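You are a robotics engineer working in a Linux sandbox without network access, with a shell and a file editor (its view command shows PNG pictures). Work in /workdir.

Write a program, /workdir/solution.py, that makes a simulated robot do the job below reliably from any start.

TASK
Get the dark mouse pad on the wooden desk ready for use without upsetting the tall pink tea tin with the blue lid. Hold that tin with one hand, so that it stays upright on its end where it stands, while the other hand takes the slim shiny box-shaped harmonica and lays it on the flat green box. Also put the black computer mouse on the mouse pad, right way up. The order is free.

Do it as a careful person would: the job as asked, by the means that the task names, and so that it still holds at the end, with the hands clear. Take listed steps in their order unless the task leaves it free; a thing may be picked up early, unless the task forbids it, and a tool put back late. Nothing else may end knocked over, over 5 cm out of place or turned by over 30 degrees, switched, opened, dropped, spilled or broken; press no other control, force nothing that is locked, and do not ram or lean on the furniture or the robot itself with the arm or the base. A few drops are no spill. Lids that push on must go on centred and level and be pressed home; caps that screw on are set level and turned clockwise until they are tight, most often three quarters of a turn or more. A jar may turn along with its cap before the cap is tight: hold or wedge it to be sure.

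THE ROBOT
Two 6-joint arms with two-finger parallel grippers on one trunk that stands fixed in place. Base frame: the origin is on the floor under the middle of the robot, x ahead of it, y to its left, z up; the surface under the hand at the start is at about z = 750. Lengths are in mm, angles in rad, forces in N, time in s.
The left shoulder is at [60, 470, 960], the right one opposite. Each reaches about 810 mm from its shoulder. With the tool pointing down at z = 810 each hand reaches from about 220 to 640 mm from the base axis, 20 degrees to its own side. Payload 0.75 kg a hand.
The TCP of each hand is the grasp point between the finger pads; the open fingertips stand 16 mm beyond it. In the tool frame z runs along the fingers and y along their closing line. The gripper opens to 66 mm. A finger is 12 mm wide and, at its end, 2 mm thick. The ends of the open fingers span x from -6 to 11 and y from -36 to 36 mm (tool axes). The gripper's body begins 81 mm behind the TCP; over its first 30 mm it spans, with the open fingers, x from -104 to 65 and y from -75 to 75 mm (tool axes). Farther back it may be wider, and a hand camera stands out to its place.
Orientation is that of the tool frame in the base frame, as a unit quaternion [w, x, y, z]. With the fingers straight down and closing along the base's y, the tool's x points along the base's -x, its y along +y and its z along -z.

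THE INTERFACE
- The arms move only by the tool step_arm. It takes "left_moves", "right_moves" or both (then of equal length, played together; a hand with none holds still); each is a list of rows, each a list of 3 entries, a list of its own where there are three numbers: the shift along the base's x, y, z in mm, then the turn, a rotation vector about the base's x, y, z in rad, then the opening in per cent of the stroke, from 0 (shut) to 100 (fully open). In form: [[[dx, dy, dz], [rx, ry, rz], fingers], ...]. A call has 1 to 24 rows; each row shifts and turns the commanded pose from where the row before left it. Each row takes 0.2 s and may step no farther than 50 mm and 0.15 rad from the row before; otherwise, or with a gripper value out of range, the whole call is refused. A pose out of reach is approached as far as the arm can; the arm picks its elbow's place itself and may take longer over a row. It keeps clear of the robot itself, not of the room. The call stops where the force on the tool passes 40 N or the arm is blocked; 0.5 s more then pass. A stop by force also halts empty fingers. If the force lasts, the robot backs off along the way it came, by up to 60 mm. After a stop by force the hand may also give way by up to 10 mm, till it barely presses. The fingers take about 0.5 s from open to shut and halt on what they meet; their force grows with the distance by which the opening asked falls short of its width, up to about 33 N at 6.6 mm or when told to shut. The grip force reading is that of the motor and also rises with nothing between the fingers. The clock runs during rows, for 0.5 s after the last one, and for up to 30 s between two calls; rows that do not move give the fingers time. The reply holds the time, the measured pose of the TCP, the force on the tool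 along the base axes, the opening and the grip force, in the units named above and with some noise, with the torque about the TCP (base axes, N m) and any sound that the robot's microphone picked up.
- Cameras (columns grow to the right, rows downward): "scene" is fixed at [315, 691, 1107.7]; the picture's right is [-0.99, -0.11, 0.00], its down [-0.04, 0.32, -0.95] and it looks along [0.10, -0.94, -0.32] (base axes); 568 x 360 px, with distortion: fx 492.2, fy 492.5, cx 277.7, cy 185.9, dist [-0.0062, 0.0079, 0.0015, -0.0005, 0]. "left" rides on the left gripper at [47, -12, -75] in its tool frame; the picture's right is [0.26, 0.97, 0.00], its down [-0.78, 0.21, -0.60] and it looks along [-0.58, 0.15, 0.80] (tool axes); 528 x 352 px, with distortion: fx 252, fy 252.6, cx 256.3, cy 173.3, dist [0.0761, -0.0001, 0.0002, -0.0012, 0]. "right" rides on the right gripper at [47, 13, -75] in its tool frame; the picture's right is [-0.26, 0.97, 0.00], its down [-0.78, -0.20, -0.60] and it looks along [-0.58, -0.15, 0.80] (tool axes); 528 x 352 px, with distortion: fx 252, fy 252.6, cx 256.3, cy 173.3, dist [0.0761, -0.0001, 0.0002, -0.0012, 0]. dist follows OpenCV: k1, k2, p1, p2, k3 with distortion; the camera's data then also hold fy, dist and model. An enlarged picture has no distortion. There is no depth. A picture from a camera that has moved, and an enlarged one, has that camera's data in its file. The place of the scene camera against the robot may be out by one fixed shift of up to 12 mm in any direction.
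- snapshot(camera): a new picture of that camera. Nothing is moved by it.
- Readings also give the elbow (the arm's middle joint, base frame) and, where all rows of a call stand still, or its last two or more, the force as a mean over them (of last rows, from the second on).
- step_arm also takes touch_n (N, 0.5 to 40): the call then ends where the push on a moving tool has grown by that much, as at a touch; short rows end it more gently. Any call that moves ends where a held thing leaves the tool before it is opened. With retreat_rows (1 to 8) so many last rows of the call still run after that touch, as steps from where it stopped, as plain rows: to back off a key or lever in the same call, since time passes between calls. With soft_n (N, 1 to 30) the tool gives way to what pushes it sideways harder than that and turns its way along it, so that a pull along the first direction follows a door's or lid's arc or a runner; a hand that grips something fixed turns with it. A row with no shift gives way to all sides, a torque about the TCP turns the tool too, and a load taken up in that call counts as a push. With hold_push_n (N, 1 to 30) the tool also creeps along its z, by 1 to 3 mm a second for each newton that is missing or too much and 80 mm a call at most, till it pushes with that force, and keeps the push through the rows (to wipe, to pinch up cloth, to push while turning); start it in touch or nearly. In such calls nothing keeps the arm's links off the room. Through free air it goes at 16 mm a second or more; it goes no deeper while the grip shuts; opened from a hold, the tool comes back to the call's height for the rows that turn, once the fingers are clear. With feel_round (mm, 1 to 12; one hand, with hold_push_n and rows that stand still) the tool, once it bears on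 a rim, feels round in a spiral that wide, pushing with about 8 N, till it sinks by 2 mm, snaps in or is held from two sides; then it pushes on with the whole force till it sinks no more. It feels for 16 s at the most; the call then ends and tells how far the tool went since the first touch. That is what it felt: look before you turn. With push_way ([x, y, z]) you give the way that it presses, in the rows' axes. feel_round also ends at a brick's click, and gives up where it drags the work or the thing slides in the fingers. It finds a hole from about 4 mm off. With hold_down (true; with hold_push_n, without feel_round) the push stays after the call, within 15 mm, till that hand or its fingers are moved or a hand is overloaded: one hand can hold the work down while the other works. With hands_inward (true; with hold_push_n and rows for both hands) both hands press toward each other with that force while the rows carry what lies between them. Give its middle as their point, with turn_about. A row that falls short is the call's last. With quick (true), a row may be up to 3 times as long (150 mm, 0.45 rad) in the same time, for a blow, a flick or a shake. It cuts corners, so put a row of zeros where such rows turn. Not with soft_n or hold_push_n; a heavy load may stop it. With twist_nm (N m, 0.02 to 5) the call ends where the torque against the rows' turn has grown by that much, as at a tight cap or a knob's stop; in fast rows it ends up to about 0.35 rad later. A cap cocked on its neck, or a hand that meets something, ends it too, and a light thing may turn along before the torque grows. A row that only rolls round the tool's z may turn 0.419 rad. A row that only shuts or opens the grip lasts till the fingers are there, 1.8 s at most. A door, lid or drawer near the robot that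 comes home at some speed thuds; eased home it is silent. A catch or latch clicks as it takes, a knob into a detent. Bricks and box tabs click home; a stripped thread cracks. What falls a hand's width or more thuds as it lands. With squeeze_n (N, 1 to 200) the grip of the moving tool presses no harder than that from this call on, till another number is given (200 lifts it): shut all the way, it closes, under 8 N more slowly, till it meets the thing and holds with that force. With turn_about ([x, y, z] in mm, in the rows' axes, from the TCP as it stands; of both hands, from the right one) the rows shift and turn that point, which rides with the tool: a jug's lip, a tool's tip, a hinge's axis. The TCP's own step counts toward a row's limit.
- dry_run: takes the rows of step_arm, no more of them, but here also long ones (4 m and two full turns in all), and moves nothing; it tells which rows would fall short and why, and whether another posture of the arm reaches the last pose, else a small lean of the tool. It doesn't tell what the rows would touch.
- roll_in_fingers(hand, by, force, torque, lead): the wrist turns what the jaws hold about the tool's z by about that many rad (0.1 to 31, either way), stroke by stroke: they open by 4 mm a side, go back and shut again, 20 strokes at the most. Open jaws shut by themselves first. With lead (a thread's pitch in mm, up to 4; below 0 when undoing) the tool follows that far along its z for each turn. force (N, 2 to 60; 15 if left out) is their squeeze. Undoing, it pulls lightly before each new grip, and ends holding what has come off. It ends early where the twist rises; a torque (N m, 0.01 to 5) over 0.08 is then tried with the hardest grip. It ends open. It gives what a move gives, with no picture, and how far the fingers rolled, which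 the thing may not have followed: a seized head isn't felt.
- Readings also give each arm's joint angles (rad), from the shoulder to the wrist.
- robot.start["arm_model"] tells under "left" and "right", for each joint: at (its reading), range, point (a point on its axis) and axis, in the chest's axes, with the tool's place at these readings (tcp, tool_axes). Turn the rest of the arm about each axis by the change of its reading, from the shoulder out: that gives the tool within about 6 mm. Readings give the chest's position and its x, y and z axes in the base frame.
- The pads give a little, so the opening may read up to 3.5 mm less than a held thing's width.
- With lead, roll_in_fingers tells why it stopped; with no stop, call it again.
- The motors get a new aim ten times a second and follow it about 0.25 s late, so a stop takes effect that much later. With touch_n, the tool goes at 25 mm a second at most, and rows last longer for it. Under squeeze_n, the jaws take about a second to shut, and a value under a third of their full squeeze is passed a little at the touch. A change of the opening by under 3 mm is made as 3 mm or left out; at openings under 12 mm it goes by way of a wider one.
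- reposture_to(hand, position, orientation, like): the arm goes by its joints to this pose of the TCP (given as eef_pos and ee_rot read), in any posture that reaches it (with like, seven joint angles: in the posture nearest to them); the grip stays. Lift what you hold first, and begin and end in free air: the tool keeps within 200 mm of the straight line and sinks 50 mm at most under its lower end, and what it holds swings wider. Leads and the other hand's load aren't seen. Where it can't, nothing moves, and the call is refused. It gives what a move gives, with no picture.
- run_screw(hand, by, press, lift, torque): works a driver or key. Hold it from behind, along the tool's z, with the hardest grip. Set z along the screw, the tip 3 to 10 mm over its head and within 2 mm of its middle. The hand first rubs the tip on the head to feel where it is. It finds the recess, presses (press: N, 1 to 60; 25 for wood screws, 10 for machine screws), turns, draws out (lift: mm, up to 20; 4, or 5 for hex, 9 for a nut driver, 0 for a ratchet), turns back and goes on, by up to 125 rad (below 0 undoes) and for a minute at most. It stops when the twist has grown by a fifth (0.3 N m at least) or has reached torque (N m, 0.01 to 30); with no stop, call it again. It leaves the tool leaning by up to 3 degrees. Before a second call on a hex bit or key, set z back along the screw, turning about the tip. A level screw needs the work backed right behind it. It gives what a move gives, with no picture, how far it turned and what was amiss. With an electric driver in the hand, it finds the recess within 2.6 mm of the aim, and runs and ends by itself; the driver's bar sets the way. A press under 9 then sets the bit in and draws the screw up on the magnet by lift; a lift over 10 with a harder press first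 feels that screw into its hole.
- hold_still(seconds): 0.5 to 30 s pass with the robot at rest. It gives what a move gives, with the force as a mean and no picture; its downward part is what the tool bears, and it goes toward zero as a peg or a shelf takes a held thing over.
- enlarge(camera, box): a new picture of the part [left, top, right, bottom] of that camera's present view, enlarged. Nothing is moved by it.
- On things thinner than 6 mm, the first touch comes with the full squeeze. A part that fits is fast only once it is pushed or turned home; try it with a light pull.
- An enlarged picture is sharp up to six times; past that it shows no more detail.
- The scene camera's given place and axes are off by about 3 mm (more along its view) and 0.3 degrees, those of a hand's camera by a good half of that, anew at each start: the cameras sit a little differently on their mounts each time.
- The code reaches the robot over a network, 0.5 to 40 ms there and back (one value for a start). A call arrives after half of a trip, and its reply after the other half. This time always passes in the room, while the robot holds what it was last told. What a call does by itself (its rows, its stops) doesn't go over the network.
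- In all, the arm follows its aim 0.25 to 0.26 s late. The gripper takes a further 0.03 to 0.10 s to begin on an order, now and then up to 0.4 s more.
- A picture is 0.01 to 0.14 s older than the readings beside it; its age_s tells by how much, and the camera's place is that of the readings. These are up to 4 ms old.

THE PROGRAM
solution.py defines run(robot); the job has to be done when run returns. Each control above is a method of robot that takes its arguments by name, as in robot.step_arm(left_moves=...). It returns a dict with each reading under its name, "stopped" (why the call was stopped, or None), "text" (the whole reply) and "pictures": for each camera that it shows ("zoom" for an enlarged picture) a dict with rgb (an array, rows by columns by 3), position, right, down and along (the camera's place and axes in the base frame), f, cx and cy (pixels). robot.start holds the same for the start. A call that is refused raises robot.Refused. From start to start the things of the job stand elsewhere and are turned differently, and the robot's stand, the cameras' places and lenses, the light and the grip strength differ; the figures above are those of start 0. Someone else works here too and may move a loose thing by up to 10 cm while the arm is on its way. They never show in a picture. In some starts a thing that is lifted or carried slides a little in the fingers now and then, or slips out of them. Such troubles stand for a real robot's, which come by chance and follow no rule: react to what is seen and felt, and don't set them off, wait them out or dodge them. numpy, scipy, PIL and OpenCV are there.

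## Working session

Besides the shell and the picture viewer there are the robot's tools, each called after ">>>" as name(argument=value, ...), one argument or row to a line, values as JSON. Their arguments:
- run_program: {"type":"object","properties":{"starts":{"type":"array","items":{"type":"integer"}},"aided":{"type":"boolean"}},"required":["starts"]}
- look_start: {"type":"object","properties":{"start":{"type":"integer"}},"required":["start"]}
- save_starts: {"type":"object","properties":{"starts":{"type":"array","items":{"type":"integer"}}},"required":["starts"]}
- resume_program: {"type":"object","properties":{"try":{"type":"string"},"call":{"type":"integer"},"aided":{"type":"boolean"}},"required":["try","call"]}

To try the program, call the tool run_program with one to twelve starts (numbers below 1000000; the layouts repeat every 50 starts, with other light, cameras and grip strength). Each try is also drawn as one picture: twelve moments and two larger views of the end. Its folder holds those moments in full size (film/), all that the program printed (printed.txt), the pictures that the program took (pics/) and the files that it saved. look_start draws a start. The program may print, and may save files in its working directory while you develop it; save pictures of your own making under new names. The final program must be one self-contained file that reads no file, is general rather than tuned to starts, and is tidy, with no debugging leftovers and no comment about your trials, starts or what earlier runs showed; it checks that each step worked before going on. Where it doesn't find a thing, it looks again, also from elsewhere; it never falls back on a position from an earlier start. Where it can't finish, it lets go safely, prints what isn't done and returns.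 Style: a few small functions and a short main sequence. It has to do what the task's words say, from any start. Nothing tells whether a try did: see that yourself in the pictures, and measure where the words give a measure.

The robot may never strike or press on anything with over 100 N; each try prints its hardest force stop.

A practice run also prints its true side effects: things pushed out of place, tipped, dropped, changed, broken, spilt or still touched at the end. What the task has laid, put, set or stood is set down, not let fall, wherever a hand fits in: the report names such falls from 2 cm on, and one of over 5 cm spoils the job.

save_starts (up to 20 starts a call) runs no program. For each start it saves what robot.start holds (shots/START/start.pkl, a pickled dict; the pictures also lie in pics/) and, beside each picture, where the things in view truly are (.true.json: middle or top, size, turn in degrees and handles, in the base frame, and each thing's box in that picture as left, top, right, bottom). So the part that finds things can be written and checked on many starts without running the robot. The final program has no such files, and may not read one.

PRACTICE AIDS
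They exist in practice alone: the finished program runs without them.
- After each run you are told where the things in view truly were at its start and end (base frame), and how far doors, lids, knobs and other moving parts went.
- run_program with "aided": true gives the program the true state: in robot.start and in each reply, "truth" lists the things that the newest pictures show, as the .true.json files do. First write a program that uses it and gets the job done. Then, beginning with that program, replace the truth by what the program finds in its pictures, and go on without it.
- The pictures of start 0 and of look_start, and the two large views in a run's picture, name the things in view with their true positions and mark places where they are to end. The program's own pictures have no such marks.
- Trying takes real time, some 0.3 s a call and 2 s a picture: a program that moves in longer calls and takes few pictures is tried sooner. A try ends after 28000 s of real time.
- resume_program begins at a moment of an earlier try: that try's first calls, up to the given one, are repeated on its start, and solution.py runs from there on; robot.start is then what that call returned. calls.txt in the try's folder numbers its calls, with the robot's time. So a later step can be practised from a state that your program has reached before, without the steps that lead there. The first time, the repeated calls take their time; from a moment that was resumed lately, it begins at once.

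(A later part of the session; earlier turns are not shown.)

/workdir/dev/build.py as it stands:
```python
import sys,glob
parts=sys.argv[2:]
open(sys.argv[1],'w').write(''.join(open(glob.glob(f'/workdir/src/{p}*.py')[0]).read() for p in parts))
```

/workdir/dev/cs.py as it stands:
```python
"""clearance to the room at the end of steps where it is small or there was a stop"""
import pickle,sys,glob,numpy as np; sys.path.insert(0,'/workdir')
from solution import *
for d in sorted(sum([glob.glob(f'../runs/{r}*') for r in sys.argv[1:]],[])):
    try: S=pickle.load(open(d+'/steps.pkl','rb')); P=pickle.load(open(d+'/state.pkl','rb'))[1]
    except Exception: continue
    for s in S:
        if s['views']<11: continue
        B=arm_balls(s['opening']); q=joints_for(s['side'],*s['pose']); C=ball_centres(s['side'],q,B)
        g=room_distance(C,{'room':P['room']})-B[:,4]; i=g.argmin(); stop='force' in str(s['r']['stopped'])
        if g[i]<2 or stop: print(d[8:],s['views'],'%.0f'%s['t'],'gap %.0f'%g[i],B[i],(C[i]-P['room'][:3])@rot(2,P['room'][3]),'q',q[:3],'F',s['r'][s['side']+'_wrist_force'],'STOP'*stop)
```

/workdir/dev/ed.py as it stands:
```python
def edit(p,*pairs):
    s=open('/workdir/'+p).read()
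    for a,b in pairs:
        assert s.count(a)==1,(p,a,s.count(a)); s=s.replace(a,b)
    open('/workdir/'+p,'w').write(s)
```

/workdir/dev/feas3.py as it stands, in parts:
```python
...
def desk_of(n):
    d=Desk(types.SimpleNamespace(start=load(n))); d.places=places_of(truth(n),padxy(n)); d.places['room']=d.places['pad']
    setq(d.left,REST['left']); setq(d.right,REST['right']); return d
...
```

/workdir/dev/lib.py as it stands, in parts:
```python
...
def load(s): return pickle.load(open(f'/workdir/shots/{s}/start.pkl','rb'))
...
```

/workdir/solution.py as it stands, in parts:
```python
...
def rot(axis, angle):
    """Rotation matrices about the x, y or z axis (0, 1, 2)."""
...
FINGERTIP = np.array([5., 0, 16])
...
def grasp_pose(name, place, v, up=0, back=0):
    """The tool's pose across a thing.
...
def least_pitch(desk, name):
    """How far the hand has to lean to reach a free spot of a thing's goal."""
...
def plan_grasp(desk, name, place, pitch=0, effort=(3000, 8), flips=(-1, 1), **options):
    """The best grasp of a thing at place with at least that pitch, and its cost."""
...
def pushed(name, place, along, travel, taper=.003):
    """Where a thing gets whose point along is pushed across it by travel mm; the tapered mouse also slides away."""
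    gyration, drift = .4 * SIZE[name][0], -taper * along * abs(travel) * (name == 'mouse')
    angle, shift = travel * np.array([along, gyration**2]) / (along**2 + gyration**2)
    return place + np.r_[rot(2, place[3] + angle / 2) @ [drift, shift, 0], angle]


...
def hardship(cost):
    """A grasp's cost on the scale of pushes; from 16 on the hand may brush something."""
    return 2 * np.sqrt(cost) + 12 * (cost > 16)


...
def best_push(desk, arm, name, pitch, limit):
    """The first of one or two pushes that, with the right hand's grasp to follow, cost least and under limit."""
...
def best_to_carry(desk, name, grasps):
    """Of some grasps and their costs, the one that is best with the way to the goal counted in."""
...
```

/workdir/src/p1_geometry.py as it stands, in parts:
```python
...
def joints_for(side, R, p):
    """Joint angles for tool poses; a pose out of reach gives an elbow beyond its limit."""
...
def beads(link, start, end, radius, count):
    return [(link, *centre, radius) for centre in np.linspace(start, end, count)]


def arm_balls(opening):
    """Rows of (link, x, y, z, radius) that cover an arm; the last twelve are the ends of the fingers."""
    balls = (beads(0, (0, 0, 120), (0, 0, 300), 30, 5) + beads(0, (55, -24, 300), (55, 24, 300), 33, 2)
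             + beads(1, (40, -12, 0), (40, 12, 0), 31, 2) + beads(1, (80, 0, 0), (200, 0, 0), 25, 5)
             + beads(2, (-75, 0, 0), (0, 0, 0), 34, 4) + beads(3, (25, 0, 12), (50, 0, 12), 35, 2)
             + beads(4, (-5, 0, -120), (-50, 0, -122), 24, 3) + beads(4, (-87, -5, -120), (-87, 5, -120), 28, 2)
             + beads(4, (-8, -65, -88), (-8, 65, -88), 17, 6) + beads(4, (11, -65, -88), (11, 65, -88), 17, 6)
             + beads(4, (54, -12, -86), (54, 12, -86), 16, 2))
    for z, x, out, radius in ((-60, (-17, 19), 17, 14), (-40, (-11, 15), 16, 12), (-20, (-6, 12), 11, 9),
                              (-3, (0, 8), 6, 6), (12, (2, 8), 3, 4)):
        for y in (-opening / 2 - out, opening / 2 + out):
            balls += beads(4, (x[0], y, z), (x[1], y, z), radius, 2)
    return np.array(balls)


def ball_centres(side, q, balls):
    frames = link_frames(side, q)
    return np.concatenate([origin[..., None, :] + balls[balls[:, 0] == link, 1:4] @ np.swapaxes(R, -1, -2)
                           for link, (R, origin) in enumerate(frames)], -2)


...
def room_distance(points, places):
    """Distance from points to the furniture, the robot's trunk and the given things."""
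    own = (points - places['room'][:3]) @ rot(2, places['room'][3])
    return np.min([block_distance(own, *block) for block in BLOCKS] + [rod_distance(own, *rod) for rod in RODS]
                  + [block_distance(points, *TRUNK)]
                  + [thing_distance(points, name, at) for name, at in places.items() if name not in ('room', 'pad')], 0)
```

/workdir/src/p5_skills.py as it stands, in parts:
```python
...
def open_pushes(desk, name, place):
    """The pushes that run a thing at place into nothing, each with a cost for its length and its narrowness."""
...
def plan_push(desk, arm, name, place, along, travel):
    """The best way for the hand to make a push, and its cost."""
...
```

View /workdir/m1.png

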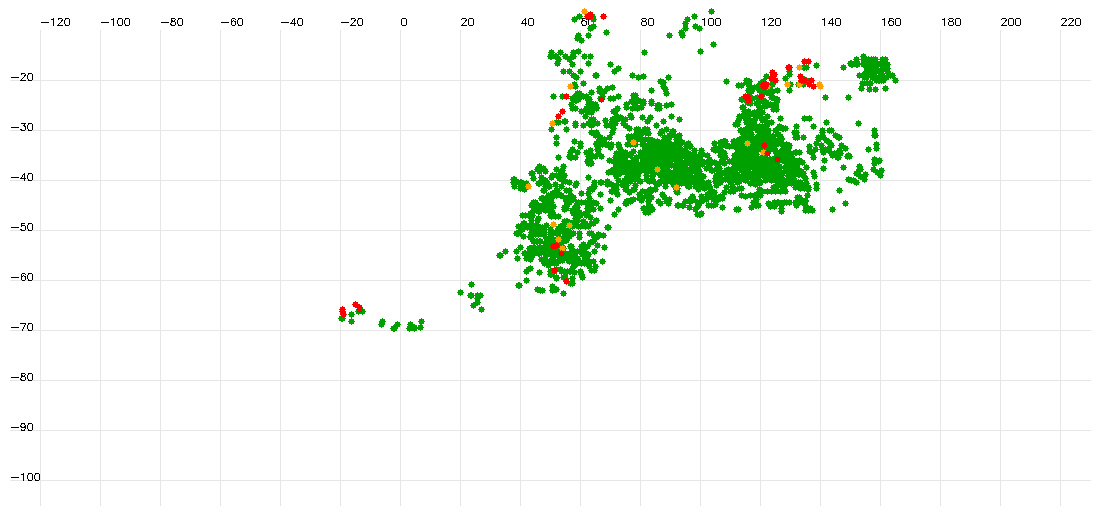

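```bash
cd /workdir/dev; export OMP_NUM_THREADS=1 OPENBLAS_NUM_THREADS=1; cat ck.py; cat > gk.py <<'EOF'
"""mouse grasps: hand's lean along the mouse, true place of the fingertip, and whether a side button went down"""
import pickle,sys,glob,numpy as np; sys.path.insert(0,'/workdir')
from solution import *
out=[]
for d in sorted(glob.glob('../runs/0[345]*')):
    if int(d[8:11])<int(sys.argv[1]): continue
    try: S=pickle.load(open(d+'/steps.pkl','rb')); st=pickle.load(open(d+'/state.pkl','rb'))[0]
    except Exception: continue
    for i,s in enumerate(S or []):
        if s['side']=='right' and s['o'].get('squeeze_n')==30 and s['r']['right_grip_width']>47:
            m=st[s['views']-1][0].get('mouse')
            if m is None: continue
            F=rot(2,m[3]); R,p=s['pose']; z=R[:,2]@F; tip=(p+R@FINGERTIP-m[:3])@F; y=R[:,1]@F; y*=np.sign(y[1])
            j=i+1
            while j<len(S) and S[j]['opening']==0: j+=1
            snd=[k-i for k in range(i-4,min(j+1,len(S))) if 'click' in str(S[k]['r'].get('sound','')) or any('mouse' in n and 'button' in n for n in S[k]['truth'])]
            tilt=max([(S[k]['truth'].get('wireless mouse') or (0,0,0))[2] or 0 for k in range(i,j)])
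            out.append((np.arctan2(-z[0],-z[2]),d[8:],'camera %s'%('front' if (R[:,0]@F)[0]>0 else 'rear '),tip.round(),'roll %5.2f'%y[2],'w %.1f f %.0f'%(s['r']['right_grip_width'],s['r']['right_finger_force']),'tilt',tilt,'slip' if S[j-1]['r']['right_grip_width']<40 else '',snd))
for o in sorted(out,key=lambda o:o[0]): print('%5.2f'%o[0],o[1].ljust(16),*o[2:])
EOF
python gk.py 30
```

```text
"""clicks and moved controls"""
import pickle,sys,glob,numpy as np
for d in sorted(sum([glob.glob(f'../runs/{r}_start*') for r in sys.argv[1:]],[])):
    ev=[]
    for s in pickle.load(open(d+'/steps.pkl','rb')):
        x={k:round(v,1) for k,v in s['truth'].items() if np.isscalar(v) and abs(v)>.25}
        if x and (not ev or ev[-1][2]!=x): ev.append((s['views'],round(s['t']),x))
        if s['r'].get('heard'): ev.append((s['views'],round(s['t']),s['r']['heard']))
    print(d[8:],ev)
-0.86 042_start96      camera rear  [-13.   1.   6.] roll -0.04 w 59.7 f 33 tilt 9  []
-0.83 044_start68      camera rear  [-14.  -2.   3.] roll -0.01 w 61.4 f 33 tilt 5  [5, 6]
-0.78 042_start48      camera rear  [-14.  -1.   7.] roll -0.11 w 60.8 f 20 tilt 12  []
-0.74 042_start98      camera rear  [-13.  -2.   3.] roll -0.03 w 61.4 f 22 tilt 11  []
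-0.73 042_start96      camera front [-9.  1.  8.] roll  0.00 w 60.1 f 33 tilt 3 slip []
-0.73 042_start46      camera rear  [-12.  -3.   2.] roll -0.00 w 61.9 f 27 tilt 3  []
-0.72 043_start46      camera rear  [-16.  -1.   3.] roll -0.03 w 61.5 f 27 tilt 6  []
-0.71 039_start46      camera rear  [-13.  -4.   5.] roll -0.08 w 61.9 f 27 tilt 10  []
-0.70 039_start34      camera front [-7. -2.  5.] roll -0.00 w 61.6 f 33 tilt 12  [4, 5, 6]
-0.69 039_start34      camera front [-6. -2.  5.] roll  0.01 w 61.6 f 33 tilt 1 slip []
-0.67 031_start79      camera rear  [-10.  -1.   2.] roll -0.01 w 61.5 f 20 tilt 15  []
-0.66 030_start27      camera rear  [-10.   0.   5.] roll -0.00 w 60.1 f 31 tilt 0 slip [0]
-0.66 036_start3       camera front [-2.  1. 10.] roll -0.07 w 59.4 f 27 tilt 1 slip []
-0.66 036_start3       camera front [-1.  3.  7.] roll  0.01 w 59.9 f 27 tilt 14  [0, 1, 3, 4]
-0.65 036_start3       camera front [-15.   2.   7.] roll  0.00 w 61.8 f 27 tilt 12  []
-0.65 036_start3       camera front [-9.  1.  8.] roll  0.00 w 61.8 f 27 tilt 31  [2, 3, 4, 5, 6]
-0.65 036_start3       camera front [-8.  0.  9.] roll -0.06 w 60.5 f 27 tilt 0 slip []
-0.65 036_start3       camera rear  [-12.  -3.   5.] roll  0.00 w 61.8 f 27 tilt 2  []
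-0.65 036_start3       camera rear  [-3. -4.  5.] roll -0.00 w 61.0 f 27 tilt 7  [-4, -3, 0, 1, 2, 3, 4, 5, 6]
-0.65 036_start3       camera rear  [-7.  1.  8.] roll -0.07 w 60.5 f 27 tilt 2  [-2, 0]
-0.65 043_start34      camera rear  [-11.  -0.   3.] roll -0.00 w 61.6 f 32 tilt 13  []
-0.65 036_start47      camera front [-11.  -1.   1.] roll -0.01 w 61.8 f 33 tilt 2  []
-0.65 036_start3       camera rear  [-9. -3.  4.] roll  0.00 w 61.0 f 27 tilt 6 slip [-4, 0, 1, 2]
-0.65 036_start47      camera front [-11.  -3.   4.] roll -0.07 w 60.9 f 34 tilt 14  []
-0.65 036_start47      camera rear  [-11.  -4.  -1.] roll -0.01 w 61.6 f 33 tilt 2  [0, 1, 2, 3, 4, 5, 6]
-0.64 036_start47      camera rear  [-6. -2. -1.] roll -0.01 w 60.3 f 33 tilt 1  [-1, 0, 1, 2, 3, 4, 5, 6]
-0.64 036_start47      camera rear  [-11.  -3.   5.] roll -0.08 w 59.4 f 34 tilt 1  []
-0.64 030_start27      camera rear  [-10.   2.   4.] roll -0.01 w 61.6 f 31 tilt 0 slip []
-0.64 036_start47      camera front [-6. -1.  1.] roll -0.01 w 61.2 f 33 tilt 2  []
-0.64 044_start77      camera rear  [-16.   1.   1.] roll -0.01 w 61.4 f 27 tilt 2  []
-0.62 030_start27      camera rear  [-9.  1.  4.] roll -0.00 w 61.2 f 31 tilt 0 slip [0]
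-0.62 030_start27      camera rear  [-8.  2.  6.] roll  0.00 w 60.5 f 31 tilt 7  [0, 1, 2, 3, 4, 5, 6]
-0.61 037_start27      camera rear  [-15.   2.   3.] roll -0.01 w 61.2 f 31 tilt 14  []
-0.60 030_start27      camera rear  [-8. -0.  3.] roll -0.01 w 61.2 f 31 tilt 0 slip [0]
-0.59 030_start29      camera front [-8. -4.  3.] roll -0.01 w 61.8 f 33 tilt 15  []
-0.58 048_start129     camera rear  [-15.  -1.   3.] roll -0.00 w 61.4 f 33 tilt 2  []
-0.55 036_start3       camera rear  [-11.   1.   3.] roll  0.00 w 61.0 f 27 tilt 1  [0, 1, 2, 3, 4]
-0.55 036_start3       camera rear  [-11.  -1.   4.] roll  0.00 w 61.0 f 26 tilt 1  [0, 1, 2, 3, 4]
-0.53 036_start3       camera rear  [-9.  2.  5.] roll  0.01 w 61.6 f 27 tilt 2  [0, 1, 2, 3, 4]
-0.53 036_start3       camera rear  [-10.   0.   5.] roll  0.00 w 61.6 f 26 tilt 0 slip [0]
-0.52 050_start320262  camera front [-8.  3.  9.] roll  0.00 w 60.7 f 29 tilt 1 slip []
-0.51 044_start63      camera front [-10.  -2.   5.] roll  0.01 w 61.9 f 26 tilt 8  []
-0.51 037_start70      camera rear  [-13.  -2.   5.] roll -0.00 w 61.6 f 33 tilt 2  [4, 5, 6]
-0.51 050_start320262  camera rear  [-13.   2.   8.] roll  0.01 w 61.2 f 29 tilt 8 slip []
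-0.50 044_start120     camera front [-10.  -1.   5.] roll  0.00 w 61.8 f 31 tilt 4  []
-0.50 036_start3       camera rear  [-8. -0.  5.] roll  0.00 w 61.6 f 27 tilt 1  [-2, 0, 1, 2, 3, 4]
-0.50 036_start3       camera rear  [-10.   1.   3.] roll  0.00 w 61.6 f 27 tilt 1  [0, 1, 2, 3, 4]
-0.49 031_start70      camera rear  [-9. -3.  5.] roll  0.00 w 60.6 f 33 tilt 2  [0, 1, 2, 3, 4, 5, 6]
-0.49 036_start3       camera rear  [-9.  1.  4.] roll  0.00 w 61.3 f 27 tilt 1  [0, 1, 2, 3, 4]
-0.48 031_start62      camera front [-11.   1.   5.] roll -0.00 w 61.8 f 27 tilt 2  []
-0.46 036_start47      camera rear  [-9. -4.  0.] roll -0.01 w 61.4 f 33 tilt 2  [0, 1, 2, 3, 4, 5, 6]
-0.45 036_start47      camera rear  [-14.  -1.  -2.] roll -0.00 w 61.6 f 33 tilt 1  [0, 1, 2, 3, 4]
-0.44 036_start47      camera rear  [-14.  -5.  -1.] roll -0.00 w 61.6 f 33 tilt 1  [0]
-0.44 036_start47      camera rear  [-12.  -3.  -2.] roll -0.00 w 61.6 f 33 tilt 1  [0, 1, 2, 3, 4]
-0.44 036_start47      camera rear  [-12.  -1.   2.] roll -0.00 w 60.5 f 33 tilt 25 slip [-4, 0]
-0.44 036_start3       camera rear  [-9.  1.  4.] roll  0.01 w 61.6 f 27 tilt 1  [0, 1, 2, 3, 4]
-0.42 036_start47      camera rear  [-14.   1.  -1.] roll -0.00 w 61.6 f 33 tilt 1  []
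-0.42 036_start47      camera rear  [-13.  -3.  -1.] roll -0.01 w 61.6 f 33 tilt 2  [0, 1, 2, 3, 4]
-0.40 031_start51      camera front [-7. -0.  6.] roll -0.04 w 61.0 f 33 tilt 5  []
-0.40 031_start57      camera rear  [-11.  -2.   1.] roll -0.01 w 61.7 f 32 tilt 6  [2, 3, 4, 5, 6]
-0.36 031_start50      camera front [-12.   1.   2.] roll -0.01 w 61.4 f 32 tilt 4  []
-0.35 031_start53      camera front [-9. -3.  2.] roll -0.01 w 61.6 f 33 tilt 8  []
-0.35 031_start55      camera front [-8. -2.  3.] roll  0.01 w 61.6 f 33 tilt 24  [0, 1, 2, 3, 4, 5, 6, 7, 8, 9]
-0.34 043_start11      camera rear  [-14.  -0.   4.] roll -0.00 w 61.1 f 22 tilt 6  [0, 1, 2, 3, 4, 5, 6]
-0.34 036_start3       camera rear  [-11.   1.   3.] roll  0.00 w 61.8 f 27 tilt 7  [0, 3, 4]
-0.34 031_start53      camera front [-10.  -3.   1.] roll -0.01 w 61.6 f 33 tilt 1 slip []
-0.33 036_start3       camera front [-8. -1.  4.] roll -0.00 w 61.8 f 27 tilt 3  []
 0.35 044_start99      camera front [-10.   1.   1.] roll  0.01 w 60.6 f 24 tilt 9  []
 0.36 044_start85      camera rear  [-13.  -1.   3.] roll  0.00 w 60.9 f 33 tilt 4  []
 0.57 050_start51302   camera rear  [-17.  -0.   4.] roll  0.00 w 61.7 f 20 tilt 11  []
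 0.57 048_start104     camera rear  [-14.   1.   4.] roll  0.00 w 60.8 f 25 tilt 10  []
 0.60 050_start829260  camera rear  [-16.   1.   5.] roll -0.02 w 60.8 f 33 tilt 14  []
 0.62 039_start11      camera rear  [-18.  -3.   9.] roll -0.10 w 59.5 f 21 tilt 5  []
 0.65 036_start47      camera front [-15.   0.   1.] roll  0.01 w 55.9 f 32 tilt 8  [0, 1, 2, 3, 4]
 0.71 036_start47      camera rear  [-17.   1.   2.] roll -0.01 w 56.1 f 33 tilt 22  [0]
 0.71 047_start271948  camera rear  [31. -2.  7.] roll -0.12 w 50.8 f 33 tilt 4  [0, 1, 2, 3, 4, 5, 6]
 0.74 037_start98      camera front [-16.  -1.   5.] roll -0.05 w 61.1 f 21 tilt 16  []
 0.75 037_start96      camera rear  [-18.   1.   5.] roll -0.00 w 61.4 f 33 tilt 1 slip [3]
 0.75 041_start46      camera rear  [30. -3.  8.] roll -0.00 w 51.0 f 27 tilt 1  []
 0.75 040_start46      camera front [32.  3.  5.] roll  0.01 w 51.0 f 27 tilt 5  []
 0.76 037_start96      camera rear  [-15.  -2.   6.] roll -0.02 w 61.1 f 33 tilt 21  []
 0.76 043_start48      camera rear  [29.  1.  5.] roll -0.06 w 51.8 f 19 tilt 21  []
 0.76 040_start46      camera rear  [28. -2.  5.] roll  0.00 w 52.4 f 27 tilt 33  []
 0.78 048_start148     camera front [30.  3.  2.] roll -0.02 w 52.4 f 21 tilt 20  []
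 0.81 033_start46      camera front [-17.   4.   7.] roll -0.14 w 59.8 f 27 tilt 12  []
 0.82 037_start46      camera rear  [-19.  -1.   7.] roll -0.07 w 59.8 f 27 tilt 6  []
 0.82 050_start51302   camera rear  [-12.   4.   8.] roll -0.06 w 59.5 f 20 tilt 1 slip []
 0.85 037_start48      camera front [-19.   2.   7.] roll -0.14 w 59.9 f 20 tilt 7  []
```

```bash
cd /workdir; export OMP_NUM_THREADS=1 OPENBLAS_NUM_THREADS=1; cat > /tmp/e1.py <<'EOF'
import sys; sys.path.insert(0,'/workdir/dev')
from ed import edit
edit('src/p1_geometry.py',
 ("beads(0, (55, -24, 300), (55, 24, 300), 33, 2)", "beads(0, (55, -35, 287), (55, 35, 287), 33, 3)"))
EOF
python /tmp/e1.py; python dev/build.py solution.py p1 p2 p3 p4 p5 x0; cd dev; cat > p3l2.py <<'EOF'
import sys,pickle; sys.path.insert(0,'/workdir')
from feas3 import *
S.note=lambda *a: print('   ',*a) if a[0] in ('shove','options') else None
st=pickle.load(open('../runs/050_start51302/state.pkl','rb'))[0]
def gaps(d,q):
    B=arm_balls(66); g=room_distance(ball_centres('right',q,B),{'room':d.places['room']})-B[:,4]
    return np.array([g[B[:,0]==k].min() for k in range(5)]).round(),q.round(2)
for k in (16,18):
    d=desk_of(4); d.places={n:v.copy() for n,v in st[k][0].items()}; name='mouse'
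    for _ in range(4):
        t=time.time(); pitch=least_pitch(d,name); G=[plan_grasp(d,name,d.places[name],pitch,flips=[f]) for f in (-1,1)]; c=min(c for _,c in G)
        print(k,d.places[name],'grasp',[(v.round(2),round(c,1),gaps(d,joints_for('right',*grasp_pose(name,d.places[name],v)))) for v,c in G],flush=True)
        b=c>7 and best_push(d,d.right,name,pitch,hardship(c)+30*(c>30))
        if not b: best_to_carry(d,name,G); break
        d.places[name]=pushed(name,d.places[name],*b[:2])
EOF
timeout 550 python p3l2.py
```

```text
16 [ 540.09 -282.76  750.      1.41] grasp [(array([-1.  ,  0.6 , -0.15,  0.02, 35.  ]), np.float64(32.8), (array([ -1.,  47., 102.,  90.,  22.]), array([ 0.63,  1.18,  0.67, -0.51,  1.63, -0.7 ]))), (array([ 1.  ,  0.22, -0.15,  0.02, 35.  ]), np.float64(41.7), (array([ -4.,  -1.,  87., 114.,  22.]), array([ 0.52,  0.86,  1.2 , -0.29,  1.11,  2.38])))]
    shove (-42, -22, array([-0.78,  0.64, -4.  ,  8.  , 10.03])) 7.469995382107851
16 [ 552.37 -280.48  750.      1.65] grasp [(array([-1.  ,  0.7 , -0.12,  0.01, 35.  ]), np.float64(11.7), (array([ 10.,  58., 119., 102.,  17.]), array([ 0.67,  1.18,  0.73, -0.63,  1.58, -0.84]))), (array([ 1.  ,  0.59, -0.15,  0.02, 35.  ]), np.float64(27.0), (array([  1.,  41., 126., 111.,  19.]), array([ 0.63,  1.03,  0.97, -0.58,  1.4 ,  2.33])))]
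    shove None 6.845206146407662
    options [(np.float64(11.976559881418234), array([-1.  ,  0.7 , -0.12,  0.01, 35.  ])), (np.float64(27.26076597409103), array([ 1.  ,  0.59, -0.15,  0.02, 35.  ]))]
18 [ 551.31 -277.7   750.      1.64] grasp [(array([-1.  ,  0.69, -0.12,  0.02, 35.  ]), np.float64(11.4), (array([ 11.,  58., 120., 103.,  18.]), array([ 0.67,  1.17,  0.73, -0.63,  1.58, -0.84]))), (array([ 1.  ,  0.58, -0.15,  0.02, 35.  ]), np.float64(25.9), (array([  2.,  41., 127., 111.,  19.]), array([ 0.64,  1.03,  0.97, -0.57,  1.39,  2.33])))]
    shove None 6.7560688327972
    options [(np.float64(11.671293819446335), array([-1.  ,  0.69, -0.12,  0.02, 35.  ])), (np.float64(26.174492389320566), array([ 1.  ,  0.58, -0.15,  0.02, 35.  ]))]
```

```bash
cd /workdir/dev; export OMP_NUM_THREADS=1 OPENBLAS_NUM_THREADS=1; cat > p4l2.py <<'EOF'
import sys,pickle; sys.path.insert(0,'/workdir')
from feas3 import *
st=pickle.load(open('../runs/050_start51302/state.pkl','rb'))[0]
for k in (16,18):
    d=desk_of(4); d.places={n:v.copy() for n,v in st[k][0].items()}; name='mouse'; at=d.places[name]; print(at)
    for along,travel,c in open_pushes(d,name,at):
        after=pushed(name,at,along,travel); v,g=plan_grasp(d,name,after,0,(600,5))
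        if g<60:
            w,e=plan_push(d,d.right,name,at,along,travel); print('  ',along,travel,'c %.1f effort %.1f'%(c,e),w.round(2),'->',after[[0,1,3]].round(2),'grasp %.1f'%g,v.round(2),'total %.1f'%(c+e+hardship(g)),flush=True)
EOF
timeout 550 python p4l2.py
```

```text
[ 540.09 -282.76  750.      1.41]
   -42 -38 c 2.8 effort 0.7 [-0.91  0.73  2.18  8.04 10.3 ] -> [ 560.9  -277.04    1.82] grasp 8.8 [-0.79  0.7  -0.03  0.02 35.  ] total 9.4
   -42 38 c 0.3 effort 40.0 [-0.88  0.78 -3.8  21.    6.96] -> [ 522.06 -270.88    1.01] grasp 46.5 [ -0.98   0.29  -0.15   0.01 -12.5 ] total 65.9
   -42 70 c 1.0 effort 40.5 [-0.9   0.81 -0.71 20.83  3.83] -> [ 511.06 -255.58    0.67] grasp 13.7 [ -0.22  -0.13  -0.15  -0.02 -12.5 ] total 48.9
   -42 54 c 0.6 effort 40.5 [-0.89  0.81 -0.56 20.89  9.04] -> [ 516.   -263.77    0.84] grasp 37.3 [  0.25  -0.05  -0.15  -0.02 -12.5 ] total 65.3
   -42 90 c 1.7 effort 45.2 [-0.9   0.77  2.33 21.    3.29] -> [ 506.69 -244.05    0.46] grasp 2.6 [ -0.01  -0.24  -0.09  -0.02 -12.5 ] total 50.0
   -42 -22 c 0.1 effort 0.6 [-0.78  0.64 -4.    8.    9.84] -> [ 552.37 -280.48    1.65] grasp 11.5 [-0.18  0.71 -0.12  0.02 35.  ] total 7.5
   -42 22 c 0.1 effort 34.2 [-0.86  0.83 -0.52 21.    7.55] -> [ 529.1  -276.79    1.18] grasp 46.2 [ 0.48  0.16 -0.15  0.02 35.  ] total 59.9
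   -42 110 c 2.5 effort 44.1 [-0.79  0.85 -0.62 20.91  4.92] -> [ 504.51 -231.39    0.25] grasp 1.1 [  0.45  -0.23  -0.    -0.01 -12.5 ] total 48.7
   -14 38 c 0.3 effort 5.7 [-0.78  0.76 -0.47 28.88  6.79] -> [ 506.88 -271.96    1.19] grasp 16.8 [  0.09   0.4   -0.15   0.02 -12.5 ] total 26.2
   -14 70 c 1.0 effort 6.2 [-0.77  0.76 -0.56 28.18  6.73] -> [ 481.05 -257.22    1.  ] grasp 5.2 [ -0.1    0.31  -0.15   0.02 -12.5 ] total 11.8
   -14 54 c 0.6 effort 5.8 [-0.78  0.75 -0.51 28.83  8.02] -> [ 493.67 -265.22    1.1 ] grasp 9.5 [ -0.64   0.33  -0.15   0.01 -12.5 ] total 12.6
   -14 90 c 2.4 effort 6.3 [-0.78  0.76 -0.58 28.75  6.9 ] -> [ 466.24 -245.53    0.89] grasp 1.9 [  0.63   0.03  -0.07  -0.01 -12.5 ] total 11.4
   -18 -22 c 0.1 effort 0.4 [-0.4   0.48  2.26  8.    9.8 ] -> [ 559.28 -283.08    1.57] grasp 27.0 [-0.86  0.63 -0.15  0.01 35.  ] total 22.9
   -14 22 c 0.1 effort 5.5 [-0.77  0.76 -0.44 28.85  7.09] -> [ 520.59 -277.42    1.28] grasp 27.3 [-0.94  0.15 -0.15  0.01 35.  ] total 28.0
   42 38 c 0.3 effort 36.8 [-1.18  0.72  2.59 17.    9.97] -> [ 519.27 -288.48    1.82] grasp 3.7 [  0.09   0.98  -0.01   0.01 -12.5 ] total 40.9
   42 70 c 8.1 effort 20.2 [-1.13  0.77 -0.59 17.    9.83] -> [ 504.08 -299.63    2.16] grasp 1.9 [ -0.97   0.58   0.01  -0.01 -12.5 ] total 31.0
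   42 54 c 2.1 effort 26.5 [-1.18  0.73 -3.7  16.91  9.94] -> [ 511.3  -293.37    1.99] grasp 1.9 [ -0.41   0.56  -0.02   0.02 -12.5 ] total 31.3
   42 22 c 0.1 effort 46.1 [-1.19  0.71  2.58 17.    9.98] -> [ 527.8  -285.04    1.65] grasp 8.7 [-0.25  0.72 -0.01  0.01 35.  ] total 52.1
[ 551.31 -277.7   750.      1.64]
   -42 38 c 0.3 effort 42.3 [-0.73  0.83 -0.31 21.    7.24] -> [ 531.06 -270.22    1.24] grasp 39.9 [-0.49  0.09 -0.15  0.02 35.  ] total 67.2
   -42 70 c 1.0 effort 47.2 [-0.74  0.83 -0.38 21.    5.08] -> [ 516.87 -257.81    0.9 ] grasp 34.6 [ -0.12   0.24  -0.15   0.   -12.5 ] total 71.9
   -42 54 c 0.6 effort 47.5 [-0.74  0.79 -3.66 20.94  3.  ] -> [ 523.54 -264.67    1.07] grasp 37.4 [ -0.79   0.27  -0.15   0.02 -12.5 ] total 72.3
   -42 90 c 1.7 effort 54.4 [-0.69  0.82 -3.69 21.    4.69] -> [ 510.   -247.58    0.69] grasp 7.3 [ -0.95  -0.17  -0.15  -0.02 -12.5 ] total 61.4
   -42 -22 c 7.4 effort 0.7 [-0.87  0.73  2.32  8.   10.01] -> [ 562.76 -272.69    1.88] grasp 8.6 [-0.83  0.68 -0.01  0.   35.  ] total 13.9
   -42 22 c 0.1 effort 37.6 [-0.76  0.82 -0.32 21.    3.46] -> [ 539.26 -274.38    1.41] grasp 30.5 [-1.    0.56 -0.15  0.01 35.  ] total 60.7
   -42 110 c 2.5 effort 51.9 [-0.75  0.82 -0.41 20.99  3.7 ] -> [ 505.   -235.74    0.47] grasp 1.8 [ -0.37  -0.28  -0.06   0.01 -12.5 ] total 57.1
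   -14 38 c 0.3 effort 5.7 [-0.62  0.78 -0.28 29.    7.52] -> [ 516.52 -274.72    1.42] grasp 11.8 [-0.69  0.65 -0.13  0.02 35.  ] total 12.9
   -14 70 c 1.0 effort 6.4 [-0.63  0.78 -0.35 28.96  5.79] -> [ 488.02 -266.22    1.23] grasp 4.9 [ -0.07   0.36  -0.15   0.02 -12.5 ] total 11.8
   -14 54 c 0.6 effort 6.5 [-0.65  0.76 -0.32 28.59  4.47] -> [ 502.12 -271.15    1.33] grasp 7.7 [ -0.29   0.38  -0.15   0.02 -12.5 ] total 12.6
   -14 90 c 1.7 effort 7.0 [-0.67  0.74 -0.41 29.    4.23] -> [ 470.94 -258.2     1.11] grasp 2.7 [ -0.76   0.34  -0.09   0.02 -12.5 ] total 11.9
   -14 22 c 0.1 effort 5.7 [-0.62  0.78 -0.24 28.81  6.54] -> [ 531.11 -276.92    1.51] grasp 11.5 [-0.85  0.67 -0.12  0.02 35.  ] total 12.6
   -14 110 c 3.1 effort 6.7 [-0.65  0.76 -0.45 29.    6.57] -> [ 454.65 -248.15    1.  ] grasp 1.6 [ -0.57   0.32  -0.05   0.01 -12.5 ] total 12.3
   42 38 c 0.3 effort 14.9 [-1.13  0.69  2.86 16.69 10.03] -> [ 532.33 -287.99    2.05] grasp 3.4 [  0.31   0.94  -0.01   0.02 -12.5 ] total 18.8
   42 70 c 6.1 effort 1.2 [-1.06  0.73  2.79 15.92 10.  ] -> [ 520.07 -302.3     2.39] grasp 2.3 [  0.9    0.69   0.02  -0.02 -12.5 ] total 10.3
   42 54 c 1.0 effort 4.8 [-1.13  0.68  2.84 16.99  9.96] -> [ 525.68 -294.56    2.22] grasp 2.0 [ -0.25   0.61  -0.     0.01 -12.5 ] total 8.6
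   42 22 c 0.1 effort 24.0 [-1.14  0.67 -3.38 16.93 10.15] -> [ 539.86 -282.71    1.88] grasp 4.2 [  0.78   0.99  -0.03   0.02 -12.5 ] total 28.2
```

>>> run_program(
  starts=[51302,152,202],
  aided=true,
)

```text
start 51302: the program ran to its end; ended at 396 s after 127 calls; force stops 0; side effects: none; picture: runs/051_start51302/film.png
truly, at the start (base frame, mm): tea tin middle [430.0, 75.0, 809.0], turned -169.0 degrees; harmonica middle [447.0, -52.0, 763.0], turned 150.0 degrees; green string box middle [316.0, -278.0, 755.0], turned -88.0 degrees; wireless mouse middle [546.0, -277.0, 769.0], turned -8.0 degrees; mouse pad top [505.0, -9.0, 753.0], turned -90.0 degrees; foam windscreen middle [294.0, 192.0, 981.0], turned 136.0 degrees; microphone middle [287.0, 187.0, 949.0], turned to -0.0 degrees (shut -25.0, open 25.0); microphone mute button middle [257.0, 175.0, 925.0], slid to -0.0 (shut 0.0, open 2.0); computer glass door middle [492.0, -357.0, 958.0], turned to -0.0 degrees (shut 0.0, open 42.0); microphone plug middle [269.0, 173.0, 866.0], turned -90.0 degrees; lid middle [430.0, 75.0, 860.0], turned -169.0 degrees; boom head middle [339.0, 247.0, 903.0], turned to -0.0 degrees (shut -45.0, open 12.0); toy robot middle [363.0, -381.0, 820.0], turned -140.0 degrees; green string box flap middle [315.0, -278.0, 761.0], turned to -0.0 degrees (shut 0.0, open 150.0); upper case fan middle [405.0, -559.0, 986.0], turned to 0.0 degrees (shut 0.0, open 360.0); mouse back button middle [517.0, -273.0, 769.0], slid to -0.0 (shut 0.0, open 1.0)
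truly, at the end (base frame, mm): tea tin middle [426.0, 73.0, 809.0], turned -169.0 degrees; harmonica middle [317.0, -275.0, 772.0], turned 142.0 degrees; green string box middle [316.0, -278.0, 755.0], turned -88.0 degrees; wireless mouse middle [517.0, -50.0, 772.0], turned 108.0 degrees; mouse pad top [503.0, -10.0, 753.0], turned -90.0 degrees; boom upper arm middle [468.0, 380.0, 965.0], turned to 0.0 degrees (shut -12.0, open 45.0); furry clip microphone middle [517.0, 430.0, 1009.0], turned -90.0 degrees; boom upper link middle [483.0, 396.0, 945.0], turned to 0.0 degrees (shut -12.0, open 45.0); toy robot middle [363.0, -381.0, 820.0], turned -140.0 degrees; boom head middle [339.0, 247.0, 903.0], turned to -0.0 degrees (shut -45.0, open 12.0); foam windscreen middle [294.0, 192.0, 981.0], turned 136.0 degrees; green string box flap middle [315.0, -278.0, 761.0], turned to -0.0 degrees (shut 0.0, open 150.0); computer glass door middle [492.0, -357.0, 958.0], turned to -0.0 degrees (shut 0.0, open 42.0); microphone middle [287.0, 187.0, 949.0], turned to -0.0 degrees (shut -25.0, open 25.0); upper case fan middle [405.0, -559.0, 986.0], turned to 0.0 degrees (shut 0.0, open 360.0); mobile phone middle [336.0, 630.0, 754.0], turned -78.0 degrees
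truly, parts that move: microphone turns from -25 (shut) to 25 (open) degrees: -0 at the start, -0 to -0 on the way, -0 at the end; microphone mute button slides from 0 (shut) to 2 (open) mm: -0 at the start, -0 to -0 on the way, -0 at the end; computer glass door turns from 0 (shut) to 42 (open) degrees: -0 at the start, -0 to -0 on the way, -0 at the end; boom head turns from -45 (shut) to 12 (open) degrees: -0 at the start, -0 to -0 on the way, -0 at the end; green string box flap turns from 0 (shut) to 150 (open) degrees: -0 at the start, -0 to -0 on the way, -0 at the end; upper case fan turns from 0 (shut) to 360 (open) degrees: 0 at the start, 0 to 0 on the way, 0 at the end; mouse back button slides from 0 (shut) to 1 (open) mm: -0 at the start, -0 to -0 on the way, -0 at the end; forward arrow key slides from 0 (shut) to 4 (open) mm: -0 at the start, -0 to -0 on the way, -0 at the end

start 152: the program ran to its end; ended at 399 s after 129 calls; force stops 0; side effects: none; picture: runs/051_start152/film.png
truly, at the start (base frame, mm): tea tin middle [430.0, 75.0, 809.0], turned -169.0 degrees; harmonica middle [447.0, -52.0, 763.0], turned 150.0 degrees; green string box middle [316.0, -278.0, 755.0], turned -88.0 degrees; wireless mouse middle [546.0, -277.0, 769.0], turned -8.0 degrees; mouse pad top [505.0, -9.0, 753.0], turned -90.0 degrees; foam windscreen middle [294.0, 192.0, 981.0], turned 136.0 degrees; microphone middle [287.0, 187.0, 949.0], turned to -0.0 degrees (shut -25.0, open 25.0); lid middle [430.0, 75.0, 860.0], turned -169.0 degrees; computer glass door middle [492.0, -357.0, 958.0], turned to 0.0 degrees (shut 0.0, open 42.0); microphone cable middle [295.0, 196.0, 868.0]; boom head middle [339.0, 247.0, 903.0],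 turned to -0.0 degrees (shut -45.0, open 12.0); toy robot middle [363.0, -381.0, 820.0], turned -140.0 degrees; green string box flap middle [315.0, -278.0, 761.0], turned to -0.0 degrees (shut 0.0, open 150.0); forward arrow key middle [484.0, 167.0, 778.0], slid to -0.0 (shut 0.0, open 4.0); down arrow key middle [484.0, 187.0, 778.0], slid to -0.0 (shut 0.0, open 4.0); end key middle [503.0, 167.0, 780.0], slid to -0.0 (shut 0.0, open 4.0)
truly, at the end (base frame, mm): tea tin middle [427.0, 72.0, 809.0], turned -169.0 degrees; harmonica middle [312.0, -281.0, 772.0], turned 141.0 degrees; green string box middle [313.0, -282.0, 755.0], turned -88.0 degrees; wireless mouse middle [502.0, -55.0, 772.0], turned 107.0 degrees; mouse pad top [504.0, -10.0, 753.0], turned -90.0 degrees; boom upper arm middle [468.0, 380.0, 965.0], turned to 0.0 degrees (shut -12.0, open 45.0); furry clip microphone middle [517.0, 430.0, 1009.0], turned -90.0 degrees; boom upper link middle [483.0, 396.0, 945.0], turned to 0.0 degrees (shut -12.0, open 45.0); toy robot middle [363.0, -381.0, 820.0], turned -140.0 degrees; green string box flap middle [312.0, -282.0, 761.0], turned to -0.0 degrees (shut 0.0, open 150.0); boom head middle [339.0, 247.0, 903.0], turned to -0.0 degrees (shut -45.0, open 12.0); foam windscreen middle [294.0, 192.0, 981.0], turned 136.0 degrees; computer glass door middle [492.0, -357.0, 958.0], turned to 0.0 degrees (shut 0.0, open 42.0); upper case fan middle [405.0, -560.0, 986.0], turned to 0.0 degrees (shut 0.0, open 360.0); microphone middle [287.0, 187.0, 949.0], turned to -0.0 degrees (shut -25.0, open 25.0); boom elbow middle [583.0, 505.0, 1004.0], turned to -0.0 degrees (shut -35.0, open 15.0)
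truly, parts that move: microphone turns from -25 (shut) to 25 (open) degrees: -0 at the start, -0 to -0 on the way, -0 at the end; computer glass door turns from 0 (shut) to 42 (open) degrees: 0 at the start, 0 to 0 on the way, 0 at the end; boom head turns from -45 (shut) to 12 (open) degrees: -0 at the start, -0 to -0 on the way, -0 at the end; green string box flap turns from 0 (shut) to 150 (open) degrees: -0 at the start, -0 to -0 on the way, -0 at the end; forward arrow key slides from 0 (shut) to 4 (open) mm: -0 at the start, -0 to -0 on the way, -0 at the end; down arrow key slides from 0 (shut) to 4 (open) mm: -0 at the start, -0 to -0 on the way, -0 at the end; end key slides from 0 (shut) to 4 (open) mm: -0 at the start, -0 to -0 on the way, -0 at the end; up arrow key slides from 0 (shut) to 4 (open) mm: -0 at the start, -0 to -0 on the way, -0 at the end

start 202: the program ran to its end; ended at 688 s after 243 calls; force stops 0; side effects: none; picture: runs/051_start202/film.png
truly, at the start (base frame, mm): tea tin middle [430.0, 75.0, 809.0], turned -169.0 degrees; harmonica middle [447.0, -52.0, 763.0], turned 150.0 degrees; green string box middle [316.0, -278.0, 755.0], turned -88.0 degrees; wireless mouse middle [546.0, -277.0, 769.0], turned -8.0 degrees; mouse pad top [505.0, -9.0, 753.0], turned -90.0 degrees; lid middle [430.0, 75.0, 860.0], turned -169.0 degrees; microphone middle [287.0, 187.0, 949.0], turned to -0.0 degrees (shut -25.0, open 25.0); foam windscreen middle [294.0, 192.0, 981.0], turned 136.0 degrees; toy robot middle [363.0, -381.0, 820.0], turned -140.0 degrees; computer glass door middle [492.0, -357.0, 958.0], turned to 0.0 degrees (shut 0.0, open 42.0); microphone plug middle [269.0, 173.0, 866.0], turned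 -90.0 degrees; green string box flap middle [315.0, -278.0, 761.0], turned to -0.0 degrees (shut 0.0, open 150.0); microphone cable middle [295.0, 196.0, 868.0]; boom head middle [339.0, 247.0, 903.0], turned to -0.0 degrees (shut -45.0, open 12.0); mouse pad middle [505.0, -9.0, 751.0], turned -89.0 degrees; mouse back button middle [517.0, -273.0, 769.0], slid to -0.0 (shut 0.0, open 1.0)
truly, at the end (base frame, mm): tea tin middle [414.0, 61.0, 809.0], turned -167.0 degrees; harmonica middle [300.0, -293.0, 772.0], turned 152.0 degrees; green string box middle [301.0, -295.0, 755.0], turned -89.0 degrees; wireless mouse middle [535.0, -63.0, 772.0], turned 104.0 degrees; mouse pad top [499.0, -15.0, 753.0], turned -89.0 degrees; boom upper arm middle [468.0, 380.0, 965.0], turned to 0.0 degrees (shut -12.0, open 45.0); furry clip microphone middle [517.0, 430.0, 1009.0], turned -90.0 degrees; boom upper link middle [483.0, 396.0, 945.0], turned to 0.0 degrees (shut -12.0, open 45.0); toy robot middle [363.0, -381.0, 820.0], turned -140.0 degrees; green string box flap middle [300.0, -295.0, 761.0], turned to -0.0 degrees (shut 0.0, open 150.0); boom head middle [339.0, 247.0, 903.0], turned to -0.0 degrees (shut -45.0, open 12.0); foam windscreen middle [294.0, 192.0, 981.0], turned 136.0 degrees; computer glass door middle [492.0, -357.0, 958.0], turned to 0.0 degrees (shut 0.0, open 42.0); microphone middle [287.0, 187.0, 949.0], turned to -0.0 degrees (shut -25.0, open 25.0); upper case fan middle [405.0, -560.0, 986.0], turned to 0.0 degrees (shut 0.0, open 360.0); mobile phone middle [336.0, 630.0, 754.0], turned -78.0 degrees
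truly, parts that move: microphone turns from -25 (shut) to 25 (open) degrees: -0 at the start, -0 to -0 on the way, -0 at the end; computer glass door turns from 0 (shut) to 42 (open) degrees: 0 at the start, 0 to 0 on the way, 0 at the end; green string box flap turns from 0 (shut) to 150 (open) degrees: -0 at the start, -0 to -0 on the way, -0 at the end; boom head turns from -45 (shut) to 12 (open) degrees: -0 at the start, -0 to -0 on the way, -0 at the end; mouse back button slides from 0 (shut) to 1 (open) mm: -0 at the start, -0 to -0 on the way, -0 at the end; end key slides from 0 (shut) to 4 (open) mm: -0 at the start, -0 to -0 on the way, -0 at the end; page down key slides from 0 (shut) to 4 (open) mm: -0 at the start, -0 to -0 on the way, -0 at the end; page up key slides from 0 (shut) to 4 (open) mm: -0 at the start, -0 to -0 on the way, -0 at the end
```

```bash
cd /workdir/runs; grep -vE "^\[[0-9]\] |pad \[" 051_start202/notes.txt | grep -E "grasp |shove|STOP|awkward|down|closed|set |sunk|tin|search" | cut -c1-180; cd ../dev; export OMP_NUM_THREADS=1 OPENBLAS_NUM_THREADS=1; cat mm.py; python mm.py 051_start202 | cut -c1-200; python ck.py 051; python cs.py 051
```

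```text
[11] search tin [428.96  71.17 753.     0.17] [0.87, 0.57]
[11] search box [ 311.36 -282.58  750.      0.02] [0.82]
[11] search mouse [ 542.91 -282.55  750.      1.42] [0.78, 0.68, 0.46]
[11] search harmonica [444.57 -57.26 753.     2.62] [0.76, 0.51]
[11] awkward 0.00
[11] tin grip [2.25 0.57 0.34 0.64] 1.45
[12] close tin [-0.62 -0.88  0.    0.01] [-0.49 -0.58] 0.89 0.85
[12] grasp harmonica 0.00 0.00
[13] down [ 0.96  4.29 -3.19] [-7.9 -9.6 10.2]
[13] closed 27.0 33.0 -3.76
[13] STOP right 174.40 stopped in row 10 (right hand): the held thing left the tool; the commanded pose is now the measured [-3.4 -3.2 -1.2] [ 0.82  0.73  1.32 -0.04  1.15 -1.79]
[13] set [ 0.    0.   39.89  0.    0.  ] [-3.4 -3.2 -1.2] 0.0
[17] search harmonica [415.01 -98.66 753.     2.64] [0.88, 0.57, 0.27]
[17] grasp harmonica 0.00 0.00
[18] down [ 0.44 -0.84 -2.89] [-13.9 -13.9   8.5]
[18] closed 27.0 33.3 -3.67
[18] STOP right 244.60 stopped in row 14 (right hand): the held thing left the tool; the commanded pose is now the measured [-7.2 -6.  -0.8] [ 0.78  0.56  1.64  0.01  0.91 -1.93]
[18] set [ 0.    0.   38.17  0.    0.  ] [-7.2 -6.  -0.8] 0.0
[20] grasp harmonica 0.00 0.00
[21] down [ 0.41 -0.48 -3.68] [-9.7 -9.5 10.5]
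[21] closed 27.0 32.6 -3.45
[21] STOP right 294.90 stopped in row 10 (right hand): the held thing left the tool; the commanded pose is now the measured [-6.  -3.9 -0.1] [ 0.75  0.47  1.81  0.03  0.82 -1.92]
[21] set [ 0.    0.   36.77  0.    0.  ] [-6.  -3.9 -0.1] 0.0
[23] grasp harmonica 0.00 0.00
[24] down [-0.5   0.64 -3.3 ] [-10.   -7.8   8.3]
[24] closed 27.0 32.8 -3.30
[24] STOP right 348.50 stopped in row 8 (right hand): the held thing left the tool; the commanded pose is now the measured  [ 0.3  1.  -1.6] [ 0.74  0.42  1.92 -0.01  0.85 -1.72]
[24] set [ 0.    0.   38.01  0.    0.  ] [ 0.3  1.  -1.6] 0.0
[26] grasp harmonica 0.00 0.81
[27] down [ 1.02  2.13 -2.98] [-5.2 -5.5 12.2]
[27] closed 27.0 33.1 -3.21
[27] STOP right 391.80 stopped in row 11 (right hand): the held thing left the tool; the commanded pose is now the measured [ 2.4  2.7 -0.9] [ 0.76  0.43  1.92  0.13  0.83 -1.68]
[27] set [ 0.    0.   32.83  0.    0.  ] [ 2.4  2.7 -0.9] 0.0
[30] search box [ 298.09 -295.95  750.     -0.01] [0.79]
[31] grasp harmonica 0.00 0.12
[32] down [ 0.71  3.1  -2.67] [-5.1 -2.1 13.8]
[32] closed 27.2 33.3 -3.28
[32] set [ 0.48  0.97  0.89 -0.   -0.  ] [ 1.6 -0.4 23.3] 27.2
[34] tin after [442.41  63.5  866.86] [ 0.6  0.7 12.9] 46.5 5.8
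[35] close tin [-12.96 -14.19   0.     0.03] [-12.61 -13.74] 0.98 0.54
[37] search tin [413.52  56.42 753.     0.23] [0.89]
[37] grasp mouse 0.00 32.24
[37] shove (-42, -22, array([-0.73,  0.62,  2.1 ,  8.1 , 10.07])) 7.40
[39] grasp mouse 0.00 11.55
[39] shove None 6.80
[40] down [-0.64  1.19 -2.94] [-6.6 -4.5  6.5]
[40] closed 51.0 33.1 -2.45
[40] set [ 4.27  3.55 10.93 -6.29 -0.02] [ -7.3 -10.4  15.9] 48.0
"""steps in which box/harmonica moved"""
import pickle,sys,glob,numpy as np; sys.path.insert(0,'/workdir')
from solution import *
for d in sorted(glob.glob(f'../runs/{sys.argv[1]}*')):
    S=pickle.load(open(d+'/steps.pkl','rb')); last={}
    print(d)
    for s in S:
        for k in sys.argv[2:] or ('green string box','harmonica'):
            if k in s['truth']:
                p=np.array(s['truth'][k][0],float)
                if k in last and length(p-last[k][0])>3: print('  ',k,'view',last[k][1],'->',s['views'],'t %.0f'%s['t'],last[k][0],p,'tip',s['pose'][1]+s['pose'][0]@FINGERTIP,'open',s['opening'])
                last[k]=(p,s['views'])
../runs/051_start202
   harmonica view 13 -> 13 t 165 [445. -53. 763.] [443. -57. 763.] tip [440.65 -61.97 751.85] open 0
   harmonica view 13 -> 13 t 172 [443. -57. 763.] [441. -59. 783.] tip [439.98 -64.01 776.16] open 0
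   harmonica view 13 -> 13 t 174 [441. -59. 783.] [419. -92. 763.] tip [ 410.17 -111.12  791.71] open 0
   harmonica view 18 -> 18 t 241 [419. -93. 763.] [420. -93. 791.] tip [416.26 -97.56 780.41] open 0
   harmonica view 18 -> 18 t 245 [420. -93. 791.] [ 395. -136.  763.] tip [ 387.64 -148.87  790.08] open 0
   harmonica view 21 -> 21 t 292 [ 395. -136.  763.] [ 396. -137.  791.] tip [ 393.19 -140.74  780.66] open 0
   harmonica view 21 -> 21 t 295 [ 396. -137.  791.] [ 377. -166.  763.] tip [ 370.86 -179.74  788.88] open 0
   harmonica view 24 -> 24 t 346 [ 376. -167.  763.] [ 375. -169.  787.] tip [ 373.86 -173.96  780.33] open 0
   harmonica view 24 -> 24 t 348 [ 375. -169.  787.] [ 353. -200.  760.] tip [ 349.12 -216.44  787.23] open 0
   green string box view 27 -> 27 t 385 [ 315. -280.  755.] [ 302. -293.  755.] tip [ 330.58 -194.21  750.38] open 0
   harmonica view 27 -> 27 t 385 [ 353. -200.  760.] [ 350. -206.  761.] tip [ 330.58 -194.21  750.38] open 0
   harmonica view 32 -> 32 t 446 [ 349. -208.  760.] [ 346. -210.  761.] tip [ 338.39 -208.6   749.49] open 0
   harmonica view 32 -> 32 t 452 [ 346. -210.  761.] [ 346. -210.  795.] tip [ 338.34 -208.39  784.34] open 0
   harmonica view 32 -> 32 t 454 [ 346. -210.  795.] [ 334. -250.  797.] tip [ 326.85 -247.47  786.68] open 0
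   harmonica view 32 -> 32 t 458 [ 334. -250.  797.] [ 301. -292.  794.] tip [ 290.94 -291.89  783.28] open 0
   harmonica view 32 -> 32 t 459 [ 301. -292.  794.] [ 300. -293.  780.] tip [ 290.94 -292.89  769.7 ] open 0
   harmonica view 32 -> 32 t 461 [ 300. -293.  780.] [ 312. -283.  788.] tip [ 302.59 -282.75  777.85] open 0
   harmonica view 32 -> 32 t 463 [ 311. -284.  787.] [ 308. -286.  786.] tip [ 298.57 -285.96  776.19] open 0
   harmonica view 32 -> 32 t 466 [ 308. -286.  786.] [ 301. -291.  772.] tip [ 291.21 -290.9   761.33] open 0
051_start152 [(19, 336, {'second mouse button': 1.2}), (19, 336, 'click'), (19, 343, {'second mouse button': 1.2})]
051_start202 [(40, 629, {'second mouse button': 1.2}), (40, 629, 'click'), (40, 635, {'second mouse button': 1.2}), (40, 653, 'click'), (40, 654, {'second mouse button': 1.2})]
051_start51302 [(19, 334, {'second mouse button': 1.2}), (19, 334, 'click'), (19, 341, {'second mouse button': 0.8}), (19, 363, {'second mouse button': 0.6}), (19, 364, {'second mouse button': 0.7})]
```

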